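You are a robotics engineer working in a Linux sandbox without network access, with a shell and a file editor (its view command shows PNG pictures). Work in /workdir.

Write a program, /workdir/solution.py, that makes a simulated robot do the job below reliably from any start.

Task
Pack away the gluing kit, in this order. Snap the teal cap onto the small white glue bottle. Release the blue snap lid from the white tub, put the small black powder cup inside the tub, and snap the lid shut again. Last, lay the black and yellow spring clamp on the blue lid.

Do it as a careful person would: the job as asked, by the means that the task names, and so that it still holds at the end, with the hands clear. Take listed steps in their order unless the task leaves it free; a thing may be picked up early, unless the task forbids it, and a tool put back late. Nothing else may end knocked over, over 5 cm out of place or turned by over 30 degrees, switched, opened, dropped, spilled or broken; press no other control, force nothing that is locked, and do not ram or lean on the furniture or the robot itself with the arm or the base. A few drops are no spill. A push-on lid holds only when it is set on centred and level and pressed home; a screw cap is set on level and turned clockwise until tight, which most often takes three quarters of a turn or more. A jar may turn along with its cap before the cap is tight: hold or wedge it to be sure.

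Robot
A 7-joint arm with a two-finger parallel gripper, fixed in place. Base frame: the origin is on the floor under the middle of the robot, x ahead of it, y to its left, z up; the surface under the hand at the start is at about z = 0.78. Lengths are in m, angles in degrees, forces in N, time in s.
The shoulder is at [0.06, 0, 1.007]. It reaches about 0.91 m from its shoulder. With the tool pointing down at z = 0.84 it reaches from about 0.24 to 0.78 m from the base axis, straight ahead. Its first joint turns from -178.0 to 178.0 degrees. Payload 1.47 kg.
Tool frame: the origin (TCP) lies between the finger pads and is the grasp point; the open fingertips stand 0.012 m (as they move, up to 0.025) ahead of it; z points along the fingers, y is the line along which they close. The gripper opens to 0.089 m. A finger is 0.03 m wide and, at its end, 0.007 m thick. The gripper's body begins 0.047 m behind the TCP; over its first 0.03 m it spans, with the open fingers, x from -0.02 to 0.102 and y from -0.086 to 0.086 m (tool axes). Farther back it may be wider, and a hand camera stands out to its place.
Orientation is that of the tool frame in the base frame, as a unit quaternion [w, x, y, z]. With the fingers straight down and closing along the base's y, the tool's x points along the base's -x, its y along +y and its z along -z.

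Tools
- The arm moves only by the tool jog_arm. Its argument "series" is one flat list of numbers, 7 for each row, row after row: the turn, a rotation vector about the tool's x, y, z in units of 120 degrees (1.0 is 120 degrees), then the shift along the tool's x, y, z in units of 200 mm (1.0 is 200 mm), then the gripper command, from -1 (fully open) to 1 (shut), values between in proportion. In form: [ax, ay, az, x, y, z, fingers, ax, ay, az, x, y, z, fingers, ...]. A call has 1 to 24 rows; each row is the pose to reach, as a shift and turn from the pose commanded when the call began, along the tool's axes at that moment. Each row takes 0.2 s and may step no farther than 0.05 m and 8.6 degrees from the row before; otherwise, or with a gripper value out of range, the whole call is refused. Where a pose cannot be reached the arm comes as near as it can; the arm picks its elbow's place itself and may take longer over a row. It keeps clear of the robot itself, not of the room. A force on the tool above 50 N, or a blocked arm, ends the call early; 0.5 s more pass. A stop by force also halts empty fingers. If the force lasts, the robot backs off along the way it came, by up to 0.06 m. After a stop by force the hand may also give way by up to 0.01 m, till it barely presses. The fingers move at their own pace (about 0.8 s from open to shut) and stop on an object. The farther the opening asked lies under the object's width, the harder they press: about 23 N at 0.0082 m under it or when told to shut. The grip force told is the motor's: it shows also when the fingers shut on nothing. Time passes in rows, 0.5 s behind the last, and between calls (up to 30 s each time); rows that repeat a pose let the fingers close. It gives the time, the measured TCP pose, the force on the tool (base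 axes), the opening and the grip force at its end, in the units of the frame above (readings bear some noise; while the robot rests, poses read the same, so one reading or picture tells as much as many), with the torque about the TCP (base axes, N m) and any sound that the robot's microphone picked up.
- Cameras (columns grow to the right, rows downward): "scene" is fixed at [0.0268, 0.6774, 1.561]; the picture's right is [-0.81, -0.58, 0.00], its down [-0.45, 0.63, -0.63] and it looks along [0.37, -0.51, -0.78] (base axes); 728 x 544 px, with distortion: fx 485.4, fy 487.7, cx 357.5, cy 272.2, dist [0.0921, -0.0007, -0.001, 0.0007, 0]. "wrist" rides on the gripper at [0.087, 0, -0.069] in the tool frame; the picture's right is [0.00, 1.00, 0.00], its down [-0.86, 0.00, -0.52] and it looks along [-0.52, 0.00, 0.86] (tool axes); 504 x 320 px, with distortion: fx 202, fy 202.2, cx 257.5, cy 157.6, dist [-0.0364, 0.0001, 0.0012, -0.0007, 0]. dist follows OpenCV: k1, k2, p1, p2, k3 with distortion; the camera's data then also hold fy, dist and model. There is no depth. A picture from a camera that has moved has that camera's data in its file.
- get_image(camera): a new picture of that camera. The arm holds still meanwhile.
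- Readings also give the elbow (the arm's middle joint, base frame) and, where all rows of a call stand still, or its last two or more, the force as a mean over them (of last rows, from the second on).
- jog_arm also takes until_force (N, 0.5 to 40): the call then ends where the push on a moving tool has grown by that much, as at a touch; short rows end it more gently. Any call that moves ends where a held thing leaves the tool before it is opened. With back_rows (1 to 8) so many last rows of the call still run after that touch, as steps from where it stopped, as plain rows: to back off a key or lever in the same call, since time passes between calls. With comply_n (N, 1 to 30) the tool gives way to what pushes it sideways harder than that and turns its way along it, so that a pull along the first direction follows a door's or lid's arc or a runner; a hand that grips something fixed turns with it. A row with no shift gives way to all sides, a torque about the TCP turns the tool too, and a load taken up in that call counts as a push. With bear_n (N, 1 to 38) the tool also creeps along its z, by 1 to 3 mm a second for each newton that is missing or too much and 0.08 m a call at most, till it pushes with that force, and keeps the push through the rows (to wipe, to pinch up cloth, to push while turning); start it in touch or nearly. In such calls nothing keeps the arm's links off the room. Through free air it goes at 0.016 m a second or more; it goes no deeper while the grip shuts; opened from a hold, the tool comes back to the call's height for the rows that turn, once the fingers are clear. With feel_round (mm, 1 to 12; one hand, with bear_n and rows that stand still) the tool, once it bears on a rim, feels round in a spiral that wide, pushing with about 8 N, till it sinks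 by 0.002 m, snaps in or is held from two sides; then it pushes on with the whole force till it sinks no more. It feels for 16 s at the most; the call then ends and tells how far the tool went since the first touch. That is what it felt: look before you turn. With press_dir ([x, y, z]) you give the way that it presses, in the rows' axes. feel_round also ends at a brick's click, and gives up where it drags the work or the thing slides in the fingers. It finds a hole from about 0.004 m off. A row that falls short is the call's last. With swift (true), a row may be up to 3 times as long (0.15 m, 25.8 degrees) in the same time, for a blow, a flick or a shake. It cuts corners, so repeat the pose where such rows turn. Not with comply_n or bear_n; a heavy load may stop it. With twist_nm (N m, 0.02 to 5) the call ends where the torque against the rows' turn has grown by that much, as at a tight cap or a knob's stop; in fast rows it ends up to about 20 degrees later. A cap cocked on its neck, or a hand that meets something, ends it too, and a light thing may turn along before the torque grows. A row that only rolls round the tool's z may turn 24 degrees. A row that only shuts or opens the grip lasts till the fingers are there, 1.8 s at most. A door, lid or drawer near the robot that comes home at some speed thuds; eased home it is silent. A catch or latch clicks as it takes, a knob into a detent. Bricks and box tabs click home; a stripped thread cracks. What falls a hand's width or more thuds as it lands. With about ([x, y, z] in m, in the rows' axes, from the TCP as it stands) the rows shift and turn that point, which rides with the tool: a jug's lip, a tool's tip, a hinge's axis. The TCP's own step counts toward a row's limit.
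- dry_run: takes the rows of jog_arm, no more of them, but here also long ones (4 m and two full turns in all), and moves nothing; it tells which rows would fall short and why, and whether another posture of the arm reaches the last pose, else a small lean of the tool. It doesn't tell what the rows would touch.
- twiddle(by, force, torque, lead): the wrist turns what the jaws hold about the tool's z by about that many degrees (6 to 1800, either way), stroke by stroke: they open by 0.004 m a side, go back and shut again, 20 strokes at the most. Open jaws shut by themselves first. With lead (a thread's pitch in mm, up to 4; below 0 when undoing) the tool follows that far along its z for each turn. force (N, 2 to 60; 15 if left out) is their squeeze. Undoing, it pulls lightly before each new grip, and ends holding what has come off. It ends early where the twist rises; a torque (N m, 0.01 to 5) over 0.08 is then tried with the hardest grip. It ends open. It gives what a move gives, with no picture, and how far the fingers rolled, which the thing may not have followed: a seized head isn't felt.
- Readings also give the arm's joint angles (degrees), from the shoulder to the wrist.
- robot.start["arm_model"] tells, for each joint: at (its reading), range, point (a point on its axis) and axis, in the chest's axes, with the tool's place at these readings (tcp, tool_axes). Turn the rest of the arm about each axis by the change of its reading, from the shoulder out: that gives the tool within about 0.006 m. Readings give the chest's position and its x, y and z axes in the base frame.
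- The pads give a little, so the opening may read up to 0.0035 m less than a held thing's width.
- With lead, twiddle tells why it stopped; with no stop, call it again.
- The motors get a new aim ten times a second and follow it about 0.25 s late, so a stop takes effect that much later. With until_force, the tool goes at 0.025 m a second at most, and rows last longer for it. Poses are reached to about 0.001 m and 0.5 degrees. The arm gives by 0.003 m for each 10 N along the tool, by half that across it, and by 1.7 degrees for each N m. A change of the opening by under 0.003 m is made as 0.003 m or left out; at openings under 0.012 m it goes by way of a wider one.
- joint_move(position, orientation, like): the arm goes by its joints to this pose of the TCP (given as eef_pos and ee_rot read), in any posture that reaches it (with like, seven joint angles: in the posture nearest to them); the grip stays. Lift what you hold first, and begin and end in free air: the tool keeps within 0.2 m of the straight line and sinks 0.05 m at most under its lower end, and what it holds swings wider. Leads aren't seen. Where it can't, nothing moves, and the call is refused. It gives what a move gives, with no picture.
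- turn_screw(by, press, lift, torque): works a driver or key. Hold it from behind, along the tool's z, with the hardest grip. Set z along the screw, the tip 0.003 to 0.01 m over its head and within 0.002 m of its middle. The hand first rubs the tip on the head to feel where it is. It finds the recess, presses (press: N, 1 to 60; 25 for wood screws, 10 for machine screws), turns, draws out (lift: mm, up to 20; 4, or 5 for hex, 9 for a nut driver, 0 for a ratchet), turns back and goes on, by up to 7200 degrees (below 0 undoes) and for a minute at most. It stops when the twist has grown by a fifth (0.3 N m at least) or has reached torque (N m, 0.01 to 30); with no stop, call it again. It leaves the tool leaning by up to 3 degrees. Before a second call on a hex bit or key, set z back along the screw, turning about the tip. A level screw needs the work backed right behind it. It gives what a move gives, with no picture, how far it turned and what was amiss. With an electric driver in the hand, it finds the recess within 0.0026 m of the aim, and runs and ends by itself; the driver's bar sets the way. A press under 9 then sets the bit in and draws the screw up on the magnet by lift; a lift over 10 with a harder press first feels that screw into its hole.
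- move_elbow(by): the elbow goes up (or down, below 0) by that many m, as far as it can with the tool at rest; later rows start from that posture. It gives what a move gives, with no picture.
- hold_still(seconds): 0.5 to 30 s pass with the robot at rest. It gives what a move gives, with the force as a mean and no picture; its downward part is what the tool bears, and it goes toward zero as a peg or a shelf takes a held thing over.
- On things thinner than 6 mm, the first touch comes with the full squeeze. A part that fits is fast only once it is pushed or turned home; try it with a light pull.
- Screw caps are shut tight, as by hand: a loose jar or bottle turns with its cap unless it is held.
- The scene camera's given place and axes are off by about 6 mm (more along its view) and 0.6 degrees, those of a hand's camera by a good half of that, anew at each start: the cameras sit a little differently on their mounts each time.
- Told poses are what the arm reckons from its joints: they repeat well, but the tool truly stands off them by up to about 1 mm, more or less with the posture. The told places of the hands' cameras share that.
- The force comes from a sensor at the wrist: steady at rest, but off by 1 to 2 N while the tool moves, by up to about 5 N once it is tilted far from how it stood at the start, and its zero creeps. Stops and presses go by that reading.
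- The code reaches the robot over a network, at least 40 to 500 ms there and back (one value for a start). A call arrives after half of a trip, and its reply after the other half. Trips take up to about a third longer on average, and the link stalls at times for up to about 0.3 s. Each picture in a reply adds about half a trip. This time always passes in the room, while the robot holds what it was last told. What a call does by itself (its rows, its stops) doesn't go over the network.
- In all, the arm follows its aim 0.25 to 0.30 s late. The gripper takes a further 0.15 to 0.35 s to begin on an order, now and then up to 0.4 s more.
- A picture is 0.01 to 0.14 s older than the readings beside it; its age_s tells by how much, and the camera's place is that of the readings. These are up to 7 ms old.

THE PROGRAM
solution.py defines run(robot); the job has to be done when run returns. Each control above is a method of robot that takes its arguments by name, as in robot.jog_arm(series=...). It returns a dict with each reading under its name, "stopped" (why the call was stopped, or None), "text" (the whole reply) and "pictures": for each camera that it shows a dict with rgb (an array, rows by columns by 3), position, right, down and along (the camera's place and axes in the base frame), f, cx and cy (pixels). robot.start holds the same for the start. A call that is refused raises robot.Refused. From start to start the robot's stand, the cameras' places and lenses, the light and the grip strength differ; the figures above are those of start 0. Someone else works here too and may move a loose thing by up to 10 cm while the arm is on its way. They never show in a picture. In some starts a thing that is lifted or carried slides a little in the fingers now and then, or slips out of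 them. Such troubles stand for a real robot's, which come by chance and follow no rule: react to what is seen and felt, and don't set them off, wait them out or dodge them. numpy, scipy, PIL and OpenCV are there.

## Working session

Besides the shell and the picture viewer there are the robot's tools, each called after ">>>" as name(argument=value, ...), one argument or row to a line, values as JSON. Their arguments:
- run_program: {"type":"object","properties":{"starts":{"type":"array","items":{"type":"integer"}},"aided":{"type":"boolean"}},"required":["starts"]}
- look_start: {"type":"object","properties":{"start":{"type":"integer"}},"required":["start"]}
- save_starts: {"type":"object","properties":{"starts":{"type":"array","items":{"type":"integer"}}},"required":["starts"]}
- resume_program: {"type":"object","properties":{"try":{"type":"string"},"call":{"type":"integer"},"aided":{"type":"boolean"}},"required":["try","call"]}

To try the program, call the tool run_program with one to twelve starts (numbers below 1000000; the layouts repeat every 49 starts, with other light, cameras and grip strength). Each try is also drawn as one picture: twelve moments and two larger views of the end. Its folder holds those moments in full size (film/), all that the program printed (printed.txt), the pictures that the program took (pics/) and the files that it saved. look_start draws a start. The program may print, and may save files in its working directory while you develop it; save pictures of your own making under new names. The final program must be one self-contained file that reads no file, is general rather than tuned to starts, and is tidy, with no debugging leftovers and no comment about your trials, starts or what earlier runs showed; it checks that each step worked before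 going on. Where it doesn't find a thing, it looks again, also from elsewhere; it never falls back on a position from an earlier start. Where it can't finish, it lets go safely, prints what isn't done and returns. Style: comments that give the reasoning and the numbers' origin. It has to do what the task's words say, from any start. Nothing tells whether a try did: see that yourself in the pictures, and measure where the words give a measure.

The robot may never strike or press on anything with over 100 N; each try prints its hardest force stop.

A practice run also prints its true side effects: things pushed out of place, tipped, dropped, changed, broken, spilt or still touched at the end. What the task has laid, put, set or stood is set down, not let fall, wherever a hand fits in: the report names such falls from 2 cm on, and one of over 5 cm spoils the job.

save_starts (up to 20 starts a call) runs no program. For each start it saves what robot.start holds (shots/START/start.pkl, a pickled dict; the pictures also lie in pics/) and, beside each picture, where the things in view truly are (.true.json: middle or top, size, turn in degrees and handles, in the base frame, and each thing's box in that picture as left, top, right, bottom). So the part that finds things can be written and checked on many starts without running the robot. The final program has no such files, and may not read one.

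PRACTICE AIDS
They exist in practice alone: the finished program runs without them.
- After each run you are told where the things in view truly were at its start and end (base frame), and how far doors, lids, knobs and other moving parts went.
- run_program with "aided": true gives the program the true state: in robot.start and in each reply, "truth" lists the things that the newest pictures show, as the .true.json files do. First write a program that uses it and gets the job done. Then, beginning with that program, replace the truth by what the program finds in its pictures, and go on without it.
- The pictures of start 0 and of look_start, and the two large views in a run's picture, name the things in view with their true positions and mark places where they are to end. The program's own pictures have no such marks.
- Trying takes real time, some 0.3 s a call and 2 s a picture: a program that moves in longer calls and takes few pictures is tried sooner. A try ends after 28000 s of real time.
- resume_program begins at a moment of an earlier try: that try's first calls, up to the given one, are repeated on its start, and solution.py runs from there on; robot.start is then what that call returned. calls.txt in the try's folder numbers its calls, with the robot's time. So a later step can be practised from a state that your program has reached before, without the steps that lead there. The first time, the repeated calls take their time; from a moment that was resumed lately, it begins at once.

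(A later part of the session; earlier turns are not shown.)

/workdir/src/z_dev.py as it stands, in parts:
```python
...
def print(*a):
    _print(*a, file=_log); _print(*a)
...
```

View /tmp/z93.png

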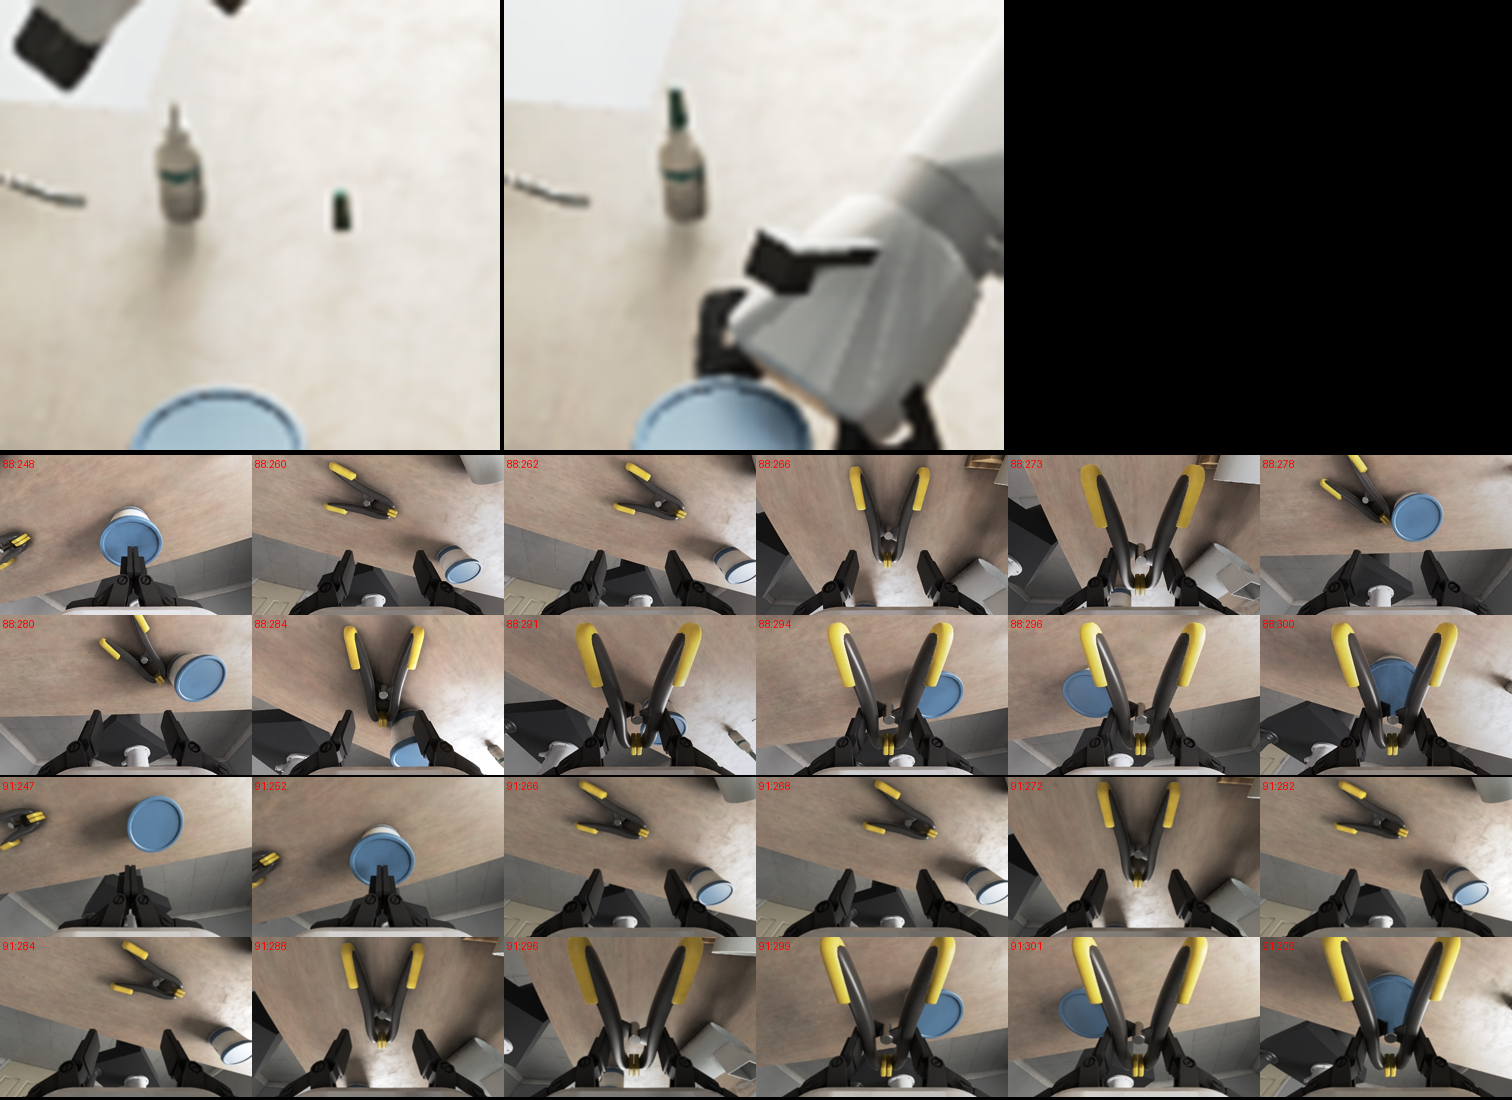

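>>> run_program(
  starts=[1013,4471,20987,55555,98230,123457,271828,314159,500021,654321,808080,999331],
)

```text
start 1013: the program ran to its end; ended at 442 s after 255 calls; force stops 0; side effects: none; picture: runs/066_start1013/film.png
truly, at the start (base frame, m): instant glue bottle middle [0.643, 0.134, 0.823], turned -45.0 degrees; soda tub middle [0.403, 0.262, 0.815], turned -45.0 degrees; small powder cup middle [0.509, 0.368, 0.796], turned -45.0 degrees; spring clamp middle [0.25, 0.531, 0.792], turned -45.0 degrees; tub lid middle [0.403, 0.262, 0.848], turned -45.0 degrees; glue cap middle [0.573, 0.064, 0.794], turned -45.0 degrees
truly, at the end (base frame, m): instant glue bottle middle [0.645, 0.134, 0.823], turned -45.0 degrees; soda tub middle [0.406, 0.259, 0.815], turned -44.0 degrees; spring clamp middle [0.421, 0.243, 0.865], turned -134.0 degrees; tub lid middle [0.406, 0.259, 0.848], turned 93.0 degrees; pipe lamp body middle [0.459, 0.543, 0.836], turned -69.0 degrees; glue cap middle [0.645, 0.134, 0.86], turned -26.0 degrees
truly, parts that move: kitchen scale tare button slides from 0 (shut) to 2 (open) mm: -0 at the start, -0 to -0 on the way, -0 at the end
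The gluing kit is packed away.

start 4471: the program ran to its end; ended at 434 s after 255 calls; force stops 0; side effects: none; picture: runs/066_start4471/film.png
truly, at the start (base frame, m): instant glue bottle middle [0.643, 0.064, 0.823], turned -45.0 degrees; soda tub middle [0.403, 0.191, 0.815], turned -45.0 degrees; small powder cup middle [0.509, 0.297, 0.796], turned -45.0 degrees; spring clamp middle [0.25, 0.46, 0.792], turned -45.0 degrees; tub lid middle [0.403, 0.191, 0.848], turned -45.0 degrees; glue cap middle [0.573, -0.007, 0.794], turned -45.0 degrees
truly, at the end (base frame, m): instant glue bottle middle [0.645, 0.064, 0.823], turned -45.0 degrees; soda tub middle [0.4, 0.187, 0.815], turned -46.0 degrees; spring clamp middle [0.407, 0.167, 0.865], turned -157.0 degrees; tub lid middle [0.4, 0.187, 0.848], turned -114.0 degrees; glue cap middle [0.645, 0.064, 0.86], turned -45.0 degrees; pipe lamp body middle [0.458, 0.473, 0.836], turned -69.0 degrees; teaspoon middle [0.739, 0.152, 0.787], turned 37.0 degrees
The gluing kit is packed away.

start 20987: the program ran to its end; ended at 449 s after 270 calls; force stops 0; side effects: none; picture: runs/066_start20987/film.png
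truly, at the start (base frame, m): instant glue bottle middle [0.714, 0.135, 0.823], turned -45.0 degrees; soda tub middle [0.474, 0.262, 0.815], turned -45.0 degrees; small powder cup middle [0.58, 0.368, 0.796], turned -45.0 degrees; spring clamp middle [0.32, 0.531, 0.792], turned -45.0 degrees; tub lid middle [0.474, 0.262, 0.848], turned -45.0 degrees; pipe lamp body middle [0.529, 0.543, 0.836], turned -69.0 degrees; glue cap middle [0.643, 0.064, 0.794], turned -45.0 degrees
truly, at the end (base frame, m): instant glue bottle middle [0.714, 0.135, 0.823], turned -45.0 degrees; soda tub middle [0.468, 0.259, 0.815], turned -44.0 degrees; spring clamp middle [0.475, 0.238, 0.865], turned -157.0 degrees; tub lid middle [0.468, 0.259, 0.848], turned -111.0 degrees; glue cap middle [0.714, 0.135, 0.86], turned -23.0 degrees; pipe lamp body middle [0.529, 0.543, 0.836], turned -69.0 degrees; teaspoon middle [0.81, 0.223, 0.787], turned 37.0 degrees
Setback: the held thing slipped out of the fingers
The gluing kit is packed away.

start 55555: the program ran to its end; ended at 387 s after 254 calls; force stops 0; side effects: none; picture: runs/066_start55555/film.png
truly, at the start (base frame, m): instant glue bottle middle [0.679, 0.099, 0.823], turned -45.0 degrees; soda tub middle [0.438, 0.226, 0.815], turned -45.0 degrees; small powder cup middle [0.544, 0.333, 0.796], turned -45.0 degrees; spring clamp middle [0.285, 0.495, 0.792], turned -45.0 degrees; tub lid middle [0.438, 0.226, 0.848], turned -45.0 degrees; pipe lamp body middle [0.494, 0.508, 0.836], turned -69.0 degrees; marked pipe middle [0.276, 0.672, 0.848], turned -45.0 degrees
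truly, at the end (base frame, m): instant glue bottle middle [0.679, 0.098, 0.823], turned -45.0 degrees; soda tub middle [0.433, 0.227, 0.815], turned -44.0 degrees; spring clamp middle [0.443, 0.206, 0.865], turned -157.0 degrees; tub lid middle [0.433, 0.227, 0.848], turned -88.0 degrees; glue cap middle [0.679, 0.098, 0.86], turned -44.0 degrees; pipe lamp body middle [0.494, 0.508, 0.836], turned -69.0 degrees; teaspoon middle [0.774, 0.188, 0.787], turned 37.0 degrees
truly, parts that move: test lamp switch turns from -12 (shut) to 12 (open) degrees: -12 at the start, -12 to -12 on the way, -12 at the end
The gluing kit is packed away.

start 98230: the program ran to its end; ended at 393 s after 257 calls; force stops 0; side effects: none; picture: runs/066_start98230/film.png
truly, at the start (base frame, m): instant glue bottle middle [0.679, 0.099, 0.823], turned -45.0 degrees; soda tub middle [0.438, 0.226, 0.815], turned -45.0 degrees; small powder cup middle [0.544, 0.333, 0.796], turned -45.0 degrees; spring clamp middle [0.285, 0.495, 0.792], turned -45.0 degrees; tub lid middle [0.438, 0.226, 0.848], turned -45.0 degrees; glue cap middle [0.608, 0.029, 0.794], turned -45.0 degrees
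truly, at the end (base frame, m): instant glue bottle middle [0.68, 0.099, 0.823], turned -45.0 degrees; soda tub middle [0.433, 0.226, 0.815], turned -46.0 degrees; spring clamp middle [0.443, 0.206, 0.865], turned -157.0 degrees; tub lid middle [0.433, 0.226, 0.848], turned -45.0 degrees; glue cap middle [0.68, 0.099, 0.86], turned -45.0 degrees; pipe lamp body middle [0.494, 0.508, 0.836], turned -69.0 degrees; teaspoon middle [0.774, 0.188, 0.787], turned 37.0 degrees
truly, parts that move: test lamp switch turns from -12 (shut) to 12 (open) degrees: -12 at the start, -12 to -12 on the way, -12 at the end
The gluing kit is packed away.

start 123457: the program ran to its end; ended at 408 s after 259 calls; force stops 0; side effects: none; picture: runs/066_start123457/film.png
truly, at the start (base frame, m): instant glue bottle middle [0.643, 0.064, 0.823], turned -45.0 degrees; soda tub middle [0.403, 0.191, 0.815], turned -45.0 degrees; small powder cup middle [0.509, 0.297, 0.796], turned -45.0 degrees; spring clamp middle [0.25, 0.46, 0.792], turned -45.0 degrees; tub lid middle [0.403, 0.191, 0.848], turned -45.0 degrees
truly, at the end (base frame, m): instant glue bottle middle [0.644, 0.063, 0.823], turned -45.0 degrees; soda tub middle [0.397, 0.19, 0.815], turned -45.0 degrees; spring clamp middle [0.405, 0.171, 0.865], turned -158.0 degrees; tub lid middle [0.397, 0.19, 0.848], turned -70.0 degrees; glue cap middle [0.644, 0.063, 0.86], turned -23.0 degrees; pipe lamp body middle [0.458, 0.473, 0.836], turned -69.0 degrees; teaspoon middle [0.739, 0.152, 0.787], turned 37.0 degrees
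truly, parts that move: test lamp switch turns from -12 (shut) to 12 (open) degrees: -12 at the start, -12 to -12 on the way, -12 at the end
The gluing kit is packed away.

start 271828: the program ran to its end; ended at 379 s after 256 calls; force stops 0; side effects: none; picture: runs/066_start271828/film.png
truly, at the start (base frame, m): instant glue bottle middle [0.679, 0.028, 0.823], turned -45.0 degrees; soda tub middle [0.438, 0.156, 0.815], turned -45.0 degrees; small powder cup middle [0.544, 0.262, 0.796], turned -45.0 degrees; spring clamp middle [0.285, 0.425, 0.792], turned -45.0 degrees; tub lid middle [0.438, 0.156, 0.848], turned -45.0 degrees; glue cap middle [0.608, -0.042, 0.794], turned -45.0 degrees
truly, at the end (base frame, m): instant glue bottle middle [0.678, 0.027, 0.823], turned -45.0 degrees; soda tub middle [0.434, 0.156, 0.815], turned -44.0 degrees; spring clamp middle [0.444, 0.136, 0.865], turned -157.0 degrees; tub lid middle [0.434, 0.156, 0.848], turned -67.0 degrees; pipe lamp body middle [0.494, 0.437, 0.836], turned -69.0 degrees; glue cap middle [0.678, 0.027, 0.86], turned -43.0 degrees
truly, parts that move: kitchen scale tare button slides from 0 (shut) to 2 (open) mm: -0 at the start, -0 to -0 on the way, -0 at the end; test lamp switch turns from -12 (shut) to 12 (open) degrees: -12 at the start, -12 to -12 on the way, -12 at the end
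The gluing kit is packed away.

start 314159: the program ran to its end; ended at 448 s after 251 calls; force stops 0; side effects: none; picture: runs/066_start314159/film.png
truly, at the start (base frame, m): instant glue bottle middle [0.714, 0.135, 0.823], turned -45.0 degrees; soda tub middle [0.474, 0.262, 0.815], turned -45.0 degrees; small powder cup middle [0.58, 0.368, 0.796], turned -45.0 degrees; spring clamp middle [0.32, 0.531, 0.792], turned -45.0 degrees; tub lid middle [0.474, 0.262, 0.848], turned -45.0 degrees; marked pipe middle [0.311, 0.707, 0.848], turned -45.0 degrees; pipe cradle middle [0.311, 0.707, 0.798], turned -45.0 degrees
truly, at the end (base frame, m): instant glue bottle middle [0.715, 0.134, 0.823], turned -45.0 degrees; soda tub middle [0.469, 0.26, 0.815], turned -44.0 degrees; spring clamp middle [0.482, 0.242, 0.865], turned -157.0 degrees; tub lid middle [0.469, 0.26, 0.848], turned 164.0 degrees; glue cap middle [0.715, 0.134, 0.86], turned -23.0 degrees; pipe lamp body middle [0.529, 0.543, 0.836], turned -69.0 degrees; teaspoon middle [0.81, 0.223, 0.787], turned 37.0 degrees
truly, parts that move: test lamp switch turns from -12 (shut) to 12 (open) degrees: -12 at the start, -12 to -12 on the way, -12 at the end
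The gluing kit is packed away.

start 500021: the program ran to its end; ended at 813 s after 520 calls; force stops 0; side effects: none; picture: runs/066_start500021/film.png
truly, at the start (base frame, m): instant glue bottle middle [0.679, 0.029, 0.823], turned -45.0 degrees; soda tub middle [0.438, 0.156, 0.815], turned -45.0 degrees; small powder cup middle [0.544, 0.262, 0.796], turned -45.0 degrees; spring clamp middle [0.285, 0.425, 0.792], turned -45.0 degrees; tub lid middle [0.438, 0.156, 0.848], turned -45.0 degrees; glue cap middle [0.608, -0.042, 0.794], turned -45.0 degrees
truly, at the end (base frame, m): instant glue bottle middle [0.679, 0.027, 0.823], turned -45.0 degrees; soda tub middle [0.43, 0.154, 0.815], turned -43.0 degrees; spring clamp middle [0.435, 0.136, 0.865], turned -159.0 degrees; tub lid middle [0.43, 0.155, 0.848], turned -134.0 degrees; glue cap middle [0.679, 0.027, 0.86], turned -44.0 degrees; pipe lamp body middle [0.494, 0.437, 0.836], turned -69.0 degrees
Setback: the blue lid is not at the height it should be
Setback: the held thing slipped out of the fingers
Setback: the top of the blue lid is not at the height it should be
Setback: the lid doesn't sit deep enough in the jaws
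Setback: the spring clamp doesn't lie on the lid
Setback: the held thing slipped out of the fingers
Setback: the spring clamp doesn't stay put
The gluing kit is packed away.

start 654321: the program ran to its end; ended at 394 s after 266 calls; force stops 0; side effects: none; picture: runs/066_start654321/film.png
truly, at the start (base frame, m): instant glue bottle middle [0.679, 0.099, 0.823], turned -45.0 degrees; soda tub middle [0.438, 0.226, 0.815], turned -45.0 degrees; small powder cup middle [0.544, 0.333, 0.796], turned -45.0 degrees; spring clamp middle [0.285, 0.495, 0.792], turned -45.0 degrees; tub lid middle [0.438, 0.226, 0.848], turned -45.0 degrees; glue cap middle [0.608, 0.029, 0.794], turned -45.0 degrees
truly, at the end (base frame, m): instant glue bottle middle [0.679, 0.1, 0.823], turned -45.0 degrees; soda tub middle [0.432, 0.226, 0.815], turned -43.0 degrees; spring clamp middle [0.442, 0.207, 0.865], turned -158.0 degrees; tub lid middle [0.432, 0.226, 0.848], turned -87.0 degrees; glue cap middle [0.679, 0.1, 0.86], turned -45.0 degrees; pipe lamp body middle [0.494, 0.508, 0.836], turned -69.0 degrees; teaspoon middle [0.774, 0.188, 0.787], turned 37.0 degrees
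truly, parts that move: test lamp switch turns from -12 (shut) to 12 (open) degrees: -12 at the start, -12 to -12 on the way, -12 at the end
The gluing kit is packed away.

start 808080: the program ran to its end; ended at 364 s after 253 calls; force stops 0; side effects: none; picture: runs/066_start808080/film.png
truly, at the start (base frame, m): instant glue bottle middle [0.679, 0.029, 0.823], turned -45.0 degrees; soda tub middle [0.438, 0.156, 0.815], turned -45.0 degrees; small powder cup middle [0.544, 0.262, 0.796], turned -45.0 degrees; spring clamp middle [0.285, 0.425, 0.792], turned -45.0 degrees; tub lid middle [0.438, 0.156, 0.848], turned -45.0 degrees; pipe lamp body middle [0.494, 0.437, 0.836], turned -69.0 degrees; glue cap middle [0.608, -0.042, 0.794], turned -45.0 degrees; marked pipe middle [0.276, 0.601, 0.848], turned -45.0 degrees
truly, at the end (base frame, m): instant glue bottle middle [0.68, 0.028, 0.823], turned -45.0 degrees; soda tub middle [0.431, 0.155, 0.815], turned -44.0 degrees; spring clamp middle [0.44, 0.135, 0.865], turned -157.0 degrees; tub lid middle [0.431, 0.155, 0.848], turned -65.0 degrees; glue cap middle [0.68, 0.028, 0.86], turned -45.0 degrees; pipe lamp body middle [0.494, 0.437, 0.836], turned -69.0 degrees
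truly, parts that move: test lamp switch turns from -12 (shut) to 12 (open) degrees: -12 at the start, -12 to -12 on the way, -12 at the end
The gluing kit is packed away.

start 999331: the program ran to its end; ended at 1025 s after 606 calls; force stops 0; side effects: none; picture: runs/066_start999331/film.png
truly, at the start (base frame, m): instant glue bottle middle [0.679, 0.028, 0.823], turned -45.0 degrees; soda tub middle [0.438, 0.156, 0.815], turned -45.0 degrees; small powder cup middle [0.544, 0.262, 0.796], turned -45.0 degrees; spring clamp middle [0.285, 0.425, 0.792], turned -45.0 degrees; tub lid middle [0.438, 0.156, 0.848], turned -45.0 degrees; pipe lamp body middle [0.494, 0.437, 0.836], turned -69.0 degrees
truly, at the end (base frame, m): instant glue bottle middle [0.678, 0.027, 0.823], turned -45.0 degrees; soda tub middle [0.422, 0.142, 0.815], turned -49.0 degrees; spring clamp middle [0.401, 0.149, 0.865], turned 77.0 degrees; tub lid middle [0.422, 0.142, 0.848], turned -135.0 degrees; pipe lamp body middle [0.494, 0.437, 0.836], turned -69.0 degrees; glue cap middle [0.678, 0.027, 0.86], turned -43.0 degrees
truly, parts that move: kitchen scale tare button slides from 0 (shut) to 2 (open) mm: -0 at the start, -0 to -0 on the way, -0 at the end
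Setback: the blue lid is not at the height it should be
Setback: the hand met something on its way
Setback: the blue lid is not at the height it should be
Setback: the hand met something on its way
Setback: the held thing slipped out of the fingers
Setback: the blue lid doesn't stay put
The gluing kit is packed away.
```

View /workdir/runs/066_start500021/film.png

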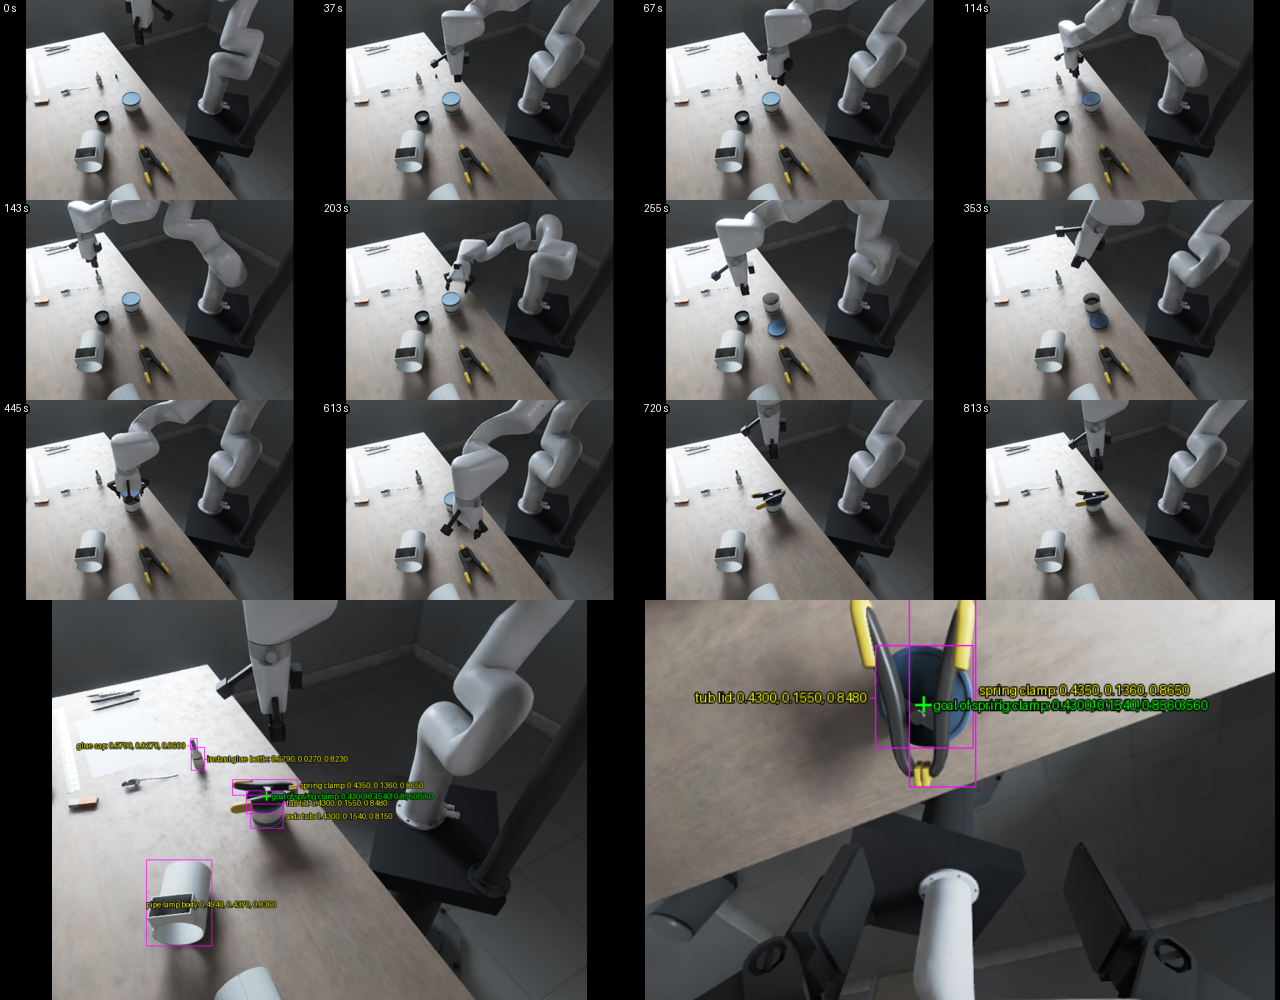

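View /workdir/runs/066_start999331/film.png

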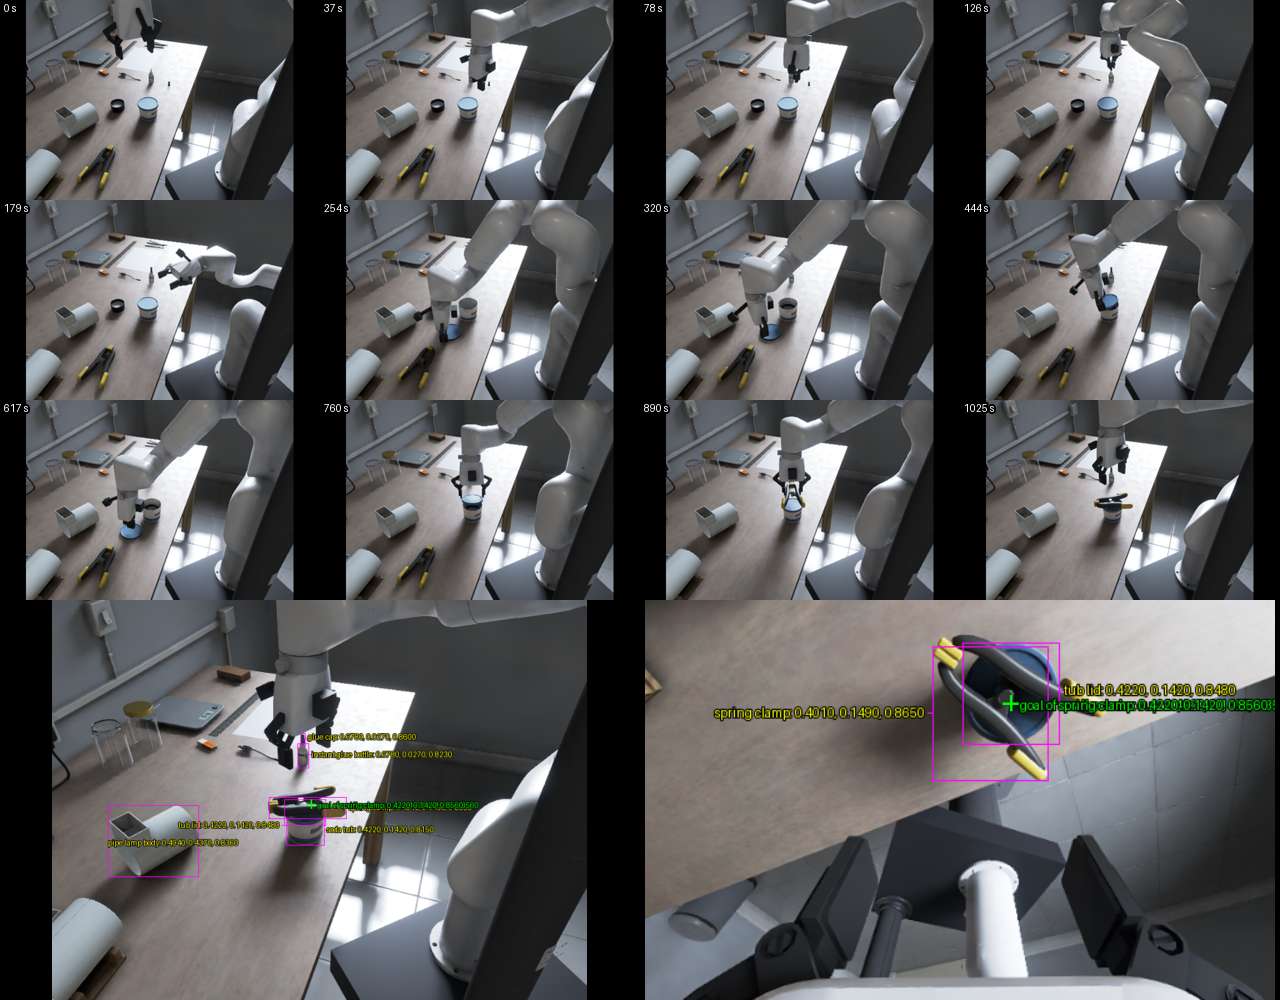

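```bash
cd /workdir; cmp solution.py runs/066_start999331/solution.py && echo same; cat mont.py; cat src/z_dev.py; cat sum.sh; cat build.sh; cat mkexp.py
```

```text
same
import sys,cv2,numpy as np
# mont.py out cols scale files...
out,cols,sc=sys.argv[1],int(sys.argv[2]),float(sys.argv[3])
ims=[cv2.imread(f) for f in sys.argv[4:]]
ims=[cv2.resize(i,None,fx=sc,fy=sc,interpolation=cv2.INTER_CUBIC) for i in ims]
for i,f in zip(ims,sys.argv[4:]): cv2.putText(i,'/'.join(f.split('/')[-2:]),(4,14),0,.45,(0,255,255),1)
h=max(i.shape[0] for i in ims); w=max(i.shape[1] for i in ims)
rows=-(-len(ims)//cols); M=np.zeros((rows*h,cols*w,3),np.uint8)
for k,i in enumerate(ims): M[k//cols*h:k//cols*h+i.shape[0],k%cols*w:k%cols*w+i.shape[1]]=i
cv2.imwrite(out,M)


# ===== development wrapper (not part of the final program) =====
import json, time as _time, sys as _sys
_log = open('log.txt', 'w', buffering=1)
_print = print; _calls = open('calls.log', 'w', buffering=1)
_NAMES = {CAP: ('glue cap', .014), BOTTLE: ('instant glue bottle', .043), CUP: ('small powder cup', .016), TUB: ('soda tub', .035), LID: ('tub lid', .005), CLAMP: ('spring clamp', .012)}
_T, _V, _S = {}, [], dict(t=0, n=0, job=None)
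def print(*a):
    _print(*a, file=_log); _print(*a)
def _note(*a): _print('%6.1f #%d' % (_S['t'], _S['n']), *a, file=_log)
def _true(thing):
    n, h = _NAMES[thing]
    if n not in _T: return None
    t = _T[n]; p = np.array(t['centre']) - UP * h
    if thing is CLAMP: p = p - heading(t['yaw'] + 90) * .022
    return p
def _err(thing, pose):
    p = _true(thing)
    if p is None or pose is None: return ''
    return 'err %s tilt %s' % (np.round((pose[:3] - p) * 1e3, 1), _T[_NAMES[thing][0]]['tilt'])
class _Robot:
    def __init__(s, r): s.r = r; s.start = r.start; s.Refused = r.Refused; s.see(r.start)
    def see(s, r):
        _S['t'] = r.get('time_s', _S['t'])
        for t in r.get('truth') or []:
            if 'yaw' in t and 'size' in t: _T[t['name']] = {k: t[k] for k in ('centre', 'yaw', 'tilt')}
    def __getattr__(s, name):
        def call(**k):
            _S['n'] += 1
            r = getattr(s.r, name)(**k); s.see(r)
            _print('#%d %.1f' % (_S['n'], _S['t']), name, len(k.get('series', [])) // 7, {a: b for a, b in k.items() if a in ('until_force', 'bear_n')}, r.get('eef_pos'), 'F', r.get('wrist_force'), 'w', r.get('grip_width'), (r.get('stopped') or '')[:60], file=_calls)
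            h = [x for x in r['text'].split('\n') if x.startswith('heard') or 'left the tool' in x]
            if h: _note('SOUND', h, r.get('stopped'))
            if name == 'dry_run' and 'fall short' in r['text']: _note('dry', r['text'][:200].replace('\n', ' '))
            if name == 'get_image':
                p = r['pictures'][k['camera']]; a = _S['job'].arm; nm = 'v%03d' % len(_V)
                cv2.imwrite(nm + '.png', p['rgb'][..., ::-1])
                _V.append(dict(name=nm, tag=k['camera'], cam={k: np.array(v).tolist() for k, v in p.items() if k != 'rgb'}, p=a.p.tolist(), R=a.axes.tolist(), width=a.width, yaw=a.yaw, pitch=a.pitch, T=dict(_T), mount=_S['job'].mount.tolist(), held=_S['job'].held and _S['job'].held.name))
                json.dump(_V, open('views.json', 'w'))
            return r
        return call
_search = search
def search(views, thing, near, radius):
    t = _time.process_time(); s, p = _search(views, thing, near, radius)
    _note('  search', thing.name, 'v%d' % (len(_V) - 1), 'score %.2f' % s, None if p is None else np.round(p, 3), _err(thing, p), '%.1fs' % (_time.process_time() - t))
    return s, p
def _wrap(cls, name, after):
    f = getattr(cls, name)
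    def g(self, *a, **k):
        try: r = f(self, *a, **k)
        except Exception as e:
            _note('  !', name, repr(e)[:150], _hand(_S['job']) if _S['job'] else ''); raise
        m = after(self, a, r)
        if m is not None: _note(name, m)
        return r
    setattr(cls, name, g)
def _hand(j): a = j.arm; return 'p %s yaw %.0f(%.0f) pitch %.1f w %.4f f %.0f' % (np.round(a.p - UP * j.table, 4), a.yaw, a.yaw - azimuth(a.p), a.pitch, a.width, a.squeeze)
_wrap(Job, 'approach', lambda j, a, r: '%s %s | %s' % (a[0].name, _err(a[0], j.poses[a[0]]), _hand(j)))
_wrap(Job, 'touch', lambda j, a, r: '%s off %.1f mm' % (a[2], (j.arm.p[2] - a[0]) * 1e3))
_wrap(Job, 'check_grip', lambda j, a, r: '%s seat %s pitch %.1f %s' % (j.held.name, np.round(j.seat[:3] * 1e3, 1), j.level_pitch(), _err(j.held, reframed(j.seat, j.arm.axes, j.arm.p))))
_wrap(Job, 'find_kit', lambda j, a, r: 'table %.4f mount %s %s marks %d' % (j.table, np.round(j.mount[:3] * 1e3, 1), np.round(np.degrees(j.mount[3:]), 2), len(j.marks)))
_wrap(Job, 'parking_stance', lambda j, a, r: str(r))
_wrap(Job, 'cup_in_tub', lambda j, a, r: str(r))
_wrap(Job, 'leave', lambda j, a, r: ' '.join('%s %s t%s' % (n[-3:], t['centre'], t['tilt']) for n, t in _T.items() if n in [x[0] for x in _NAMES.values()]))
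def _peek(s, a, r):
    if not _T or len(a[0]) < 19: return None
    s.robot.get_image(camera='wrist'); return '%s F %s lid %s' % (_hand(_S['job']), s.force, _T['tub lid'])
_wrap(Arm, 'bear_down', _peek)
_wrap(Arm, 'feel', lambda s, a, r: '%s at %.4f' % (r, s.p[2] - _S['job'].table - SHUT_TIP) if _sys._getframe(2).f_code.co_name == 'right_lid' else None)
_wrap(Arm, 'grip', lambda s, a, r: '%s -> w %.4f f %.1f' % (a[0], s.width, s.squeeze))
_refine = refine
def refine(views, thing, pose, slack, *a, **k):
    p = _refine(views, thing, pose, slack, *a, **k)
    if thing is LID and tuple(slack) == (0.004, 0.004, 0, 0, 0, 0):
        j = _S['job']; t = _true(LID)
        _note('  depth %.1f' % (apart(p, j.arm.p) * 1e3), '' if t is None else 'true %.1f rel %.1f' % (apart(t, j.arm.p) * 1e3, (j.arm.yaw - _T['tub lid']['yaw'] + 11.25) % 22.5 - 11.25))
    return p
_like = View.likeness
def _likeness(self, thing, pose, shifts):
    r = _like(self, thing, pose, shifts)
    if _sys._getframe(1).f_code.co_name == 'confirms': f = r[0] / (r[2] + .15); _note('  confirm', thing.name, 'edged %.2f seen %.2f rel %.2f' % (r[0, 0] / max(r[2, 0], 1e-6), r[2, 0], f[0] / max(f.max(), 1e-6)), _err(thing, pose))
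    return r
View.likeness = _likeness
_init = Job.__init__
def _new(self, robot): _S['job'] = self; _init(self, robot)
Job.__init__ = _new
_run = run
def run(robot):
    _run(_Robot(robot)); _note('END cpu %.0f' % _time.process_time(), 'pictures', len(_V))
#!/bin/bash
# short summary of the logs of a run number
for d in /workdir/runs/$1_*; do echo "== $(basename $d) $(tail -1 $d/log.txt)"; grep -E "^Setback|Not done|Traceback|left the tool|^The gl" $d/log.txt | cut -c1-130 | uniq -c; done
#!/bin/bash
cd /workdir; cat src/a_arm.py src/b_see.py src/c_job.py "$@" > solution.py; python -c "import ast;ast.parse(open('solution.py').read())"; wc -l solution.py
"""Writes /tmp/state.py: restores the Job's knowledge for resumed experiments (development only)."""
from dev import *
import sys,re
run='/workdir/runs/'+sys.argv[1]
V=load(run); mount=np.array(V[-1]['mount'])
table=float(re.search(r'find_kit table (\S+)',open(run+'/log.txt').read())[1])
views=[mk(v,mount) for v in V[:7]]
marks=relief(views,table)
kit=cKDTree(np.vstack([posed(K[k].cloud,truepose(V[7],k))[:,:2] for k in K]))
marks=marks[kit.query(marks[:,:2])[0]>.015]
open('/tmp/state.py','w').write('''
_MARKS = np.array(%s)
_T.update(%s)
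def restore(robot, sound=None):
    r = _Robot(robot); job = Job(r); job.table = %s; job.mount[:] = %s; job.marks = _MARKS; job.arm.sound = sound
    r.get_image(camera='scene')
    for t in _NAMES: job.poses[t] = upright(_true(t), _T['spring clamp']['yaw'] if t is CLAMP else 0)
    job.middle = azimuth(job.poses[TUB])
    return r, job, job.arm
'''%(np.round(marks,3).tolist(),V[7]['T'],table,mount.tolist()))
```

```bash
cd /workdir && ls runs/066_start999331/pics/*.png | wc -l; ls runs/066_start500021/pics/*.png | wc -l; python - <<'E'
from PIL import Image, ImageDraw
import glob
for s,lo in ((999331,44),(500021,44)):
    fs=sorted(glob.glob(f'runs/066_start{s}/pics/*_wrist.png'))[lo:]
    cols=9; w,h=210,133
    W=Image.new('RGB',(cols*w,-(-len(fs)//cols)*h)); d=ImageDraw.Draw(W)
    for i,f in enumerate(fs):
        x,y=(i%cols)*w,(i//cols)*h
        W.paste(Image.open(f).resize((w,h)),(x,y)); d.text((x+3,y+3),f.split('/')[-1][:3],fill='red')
    W.save(f'/tmp/m{s}.png'); print(W.size)
E
```

```text
149
137
(1890, 1596)
(1890, 1463)
```

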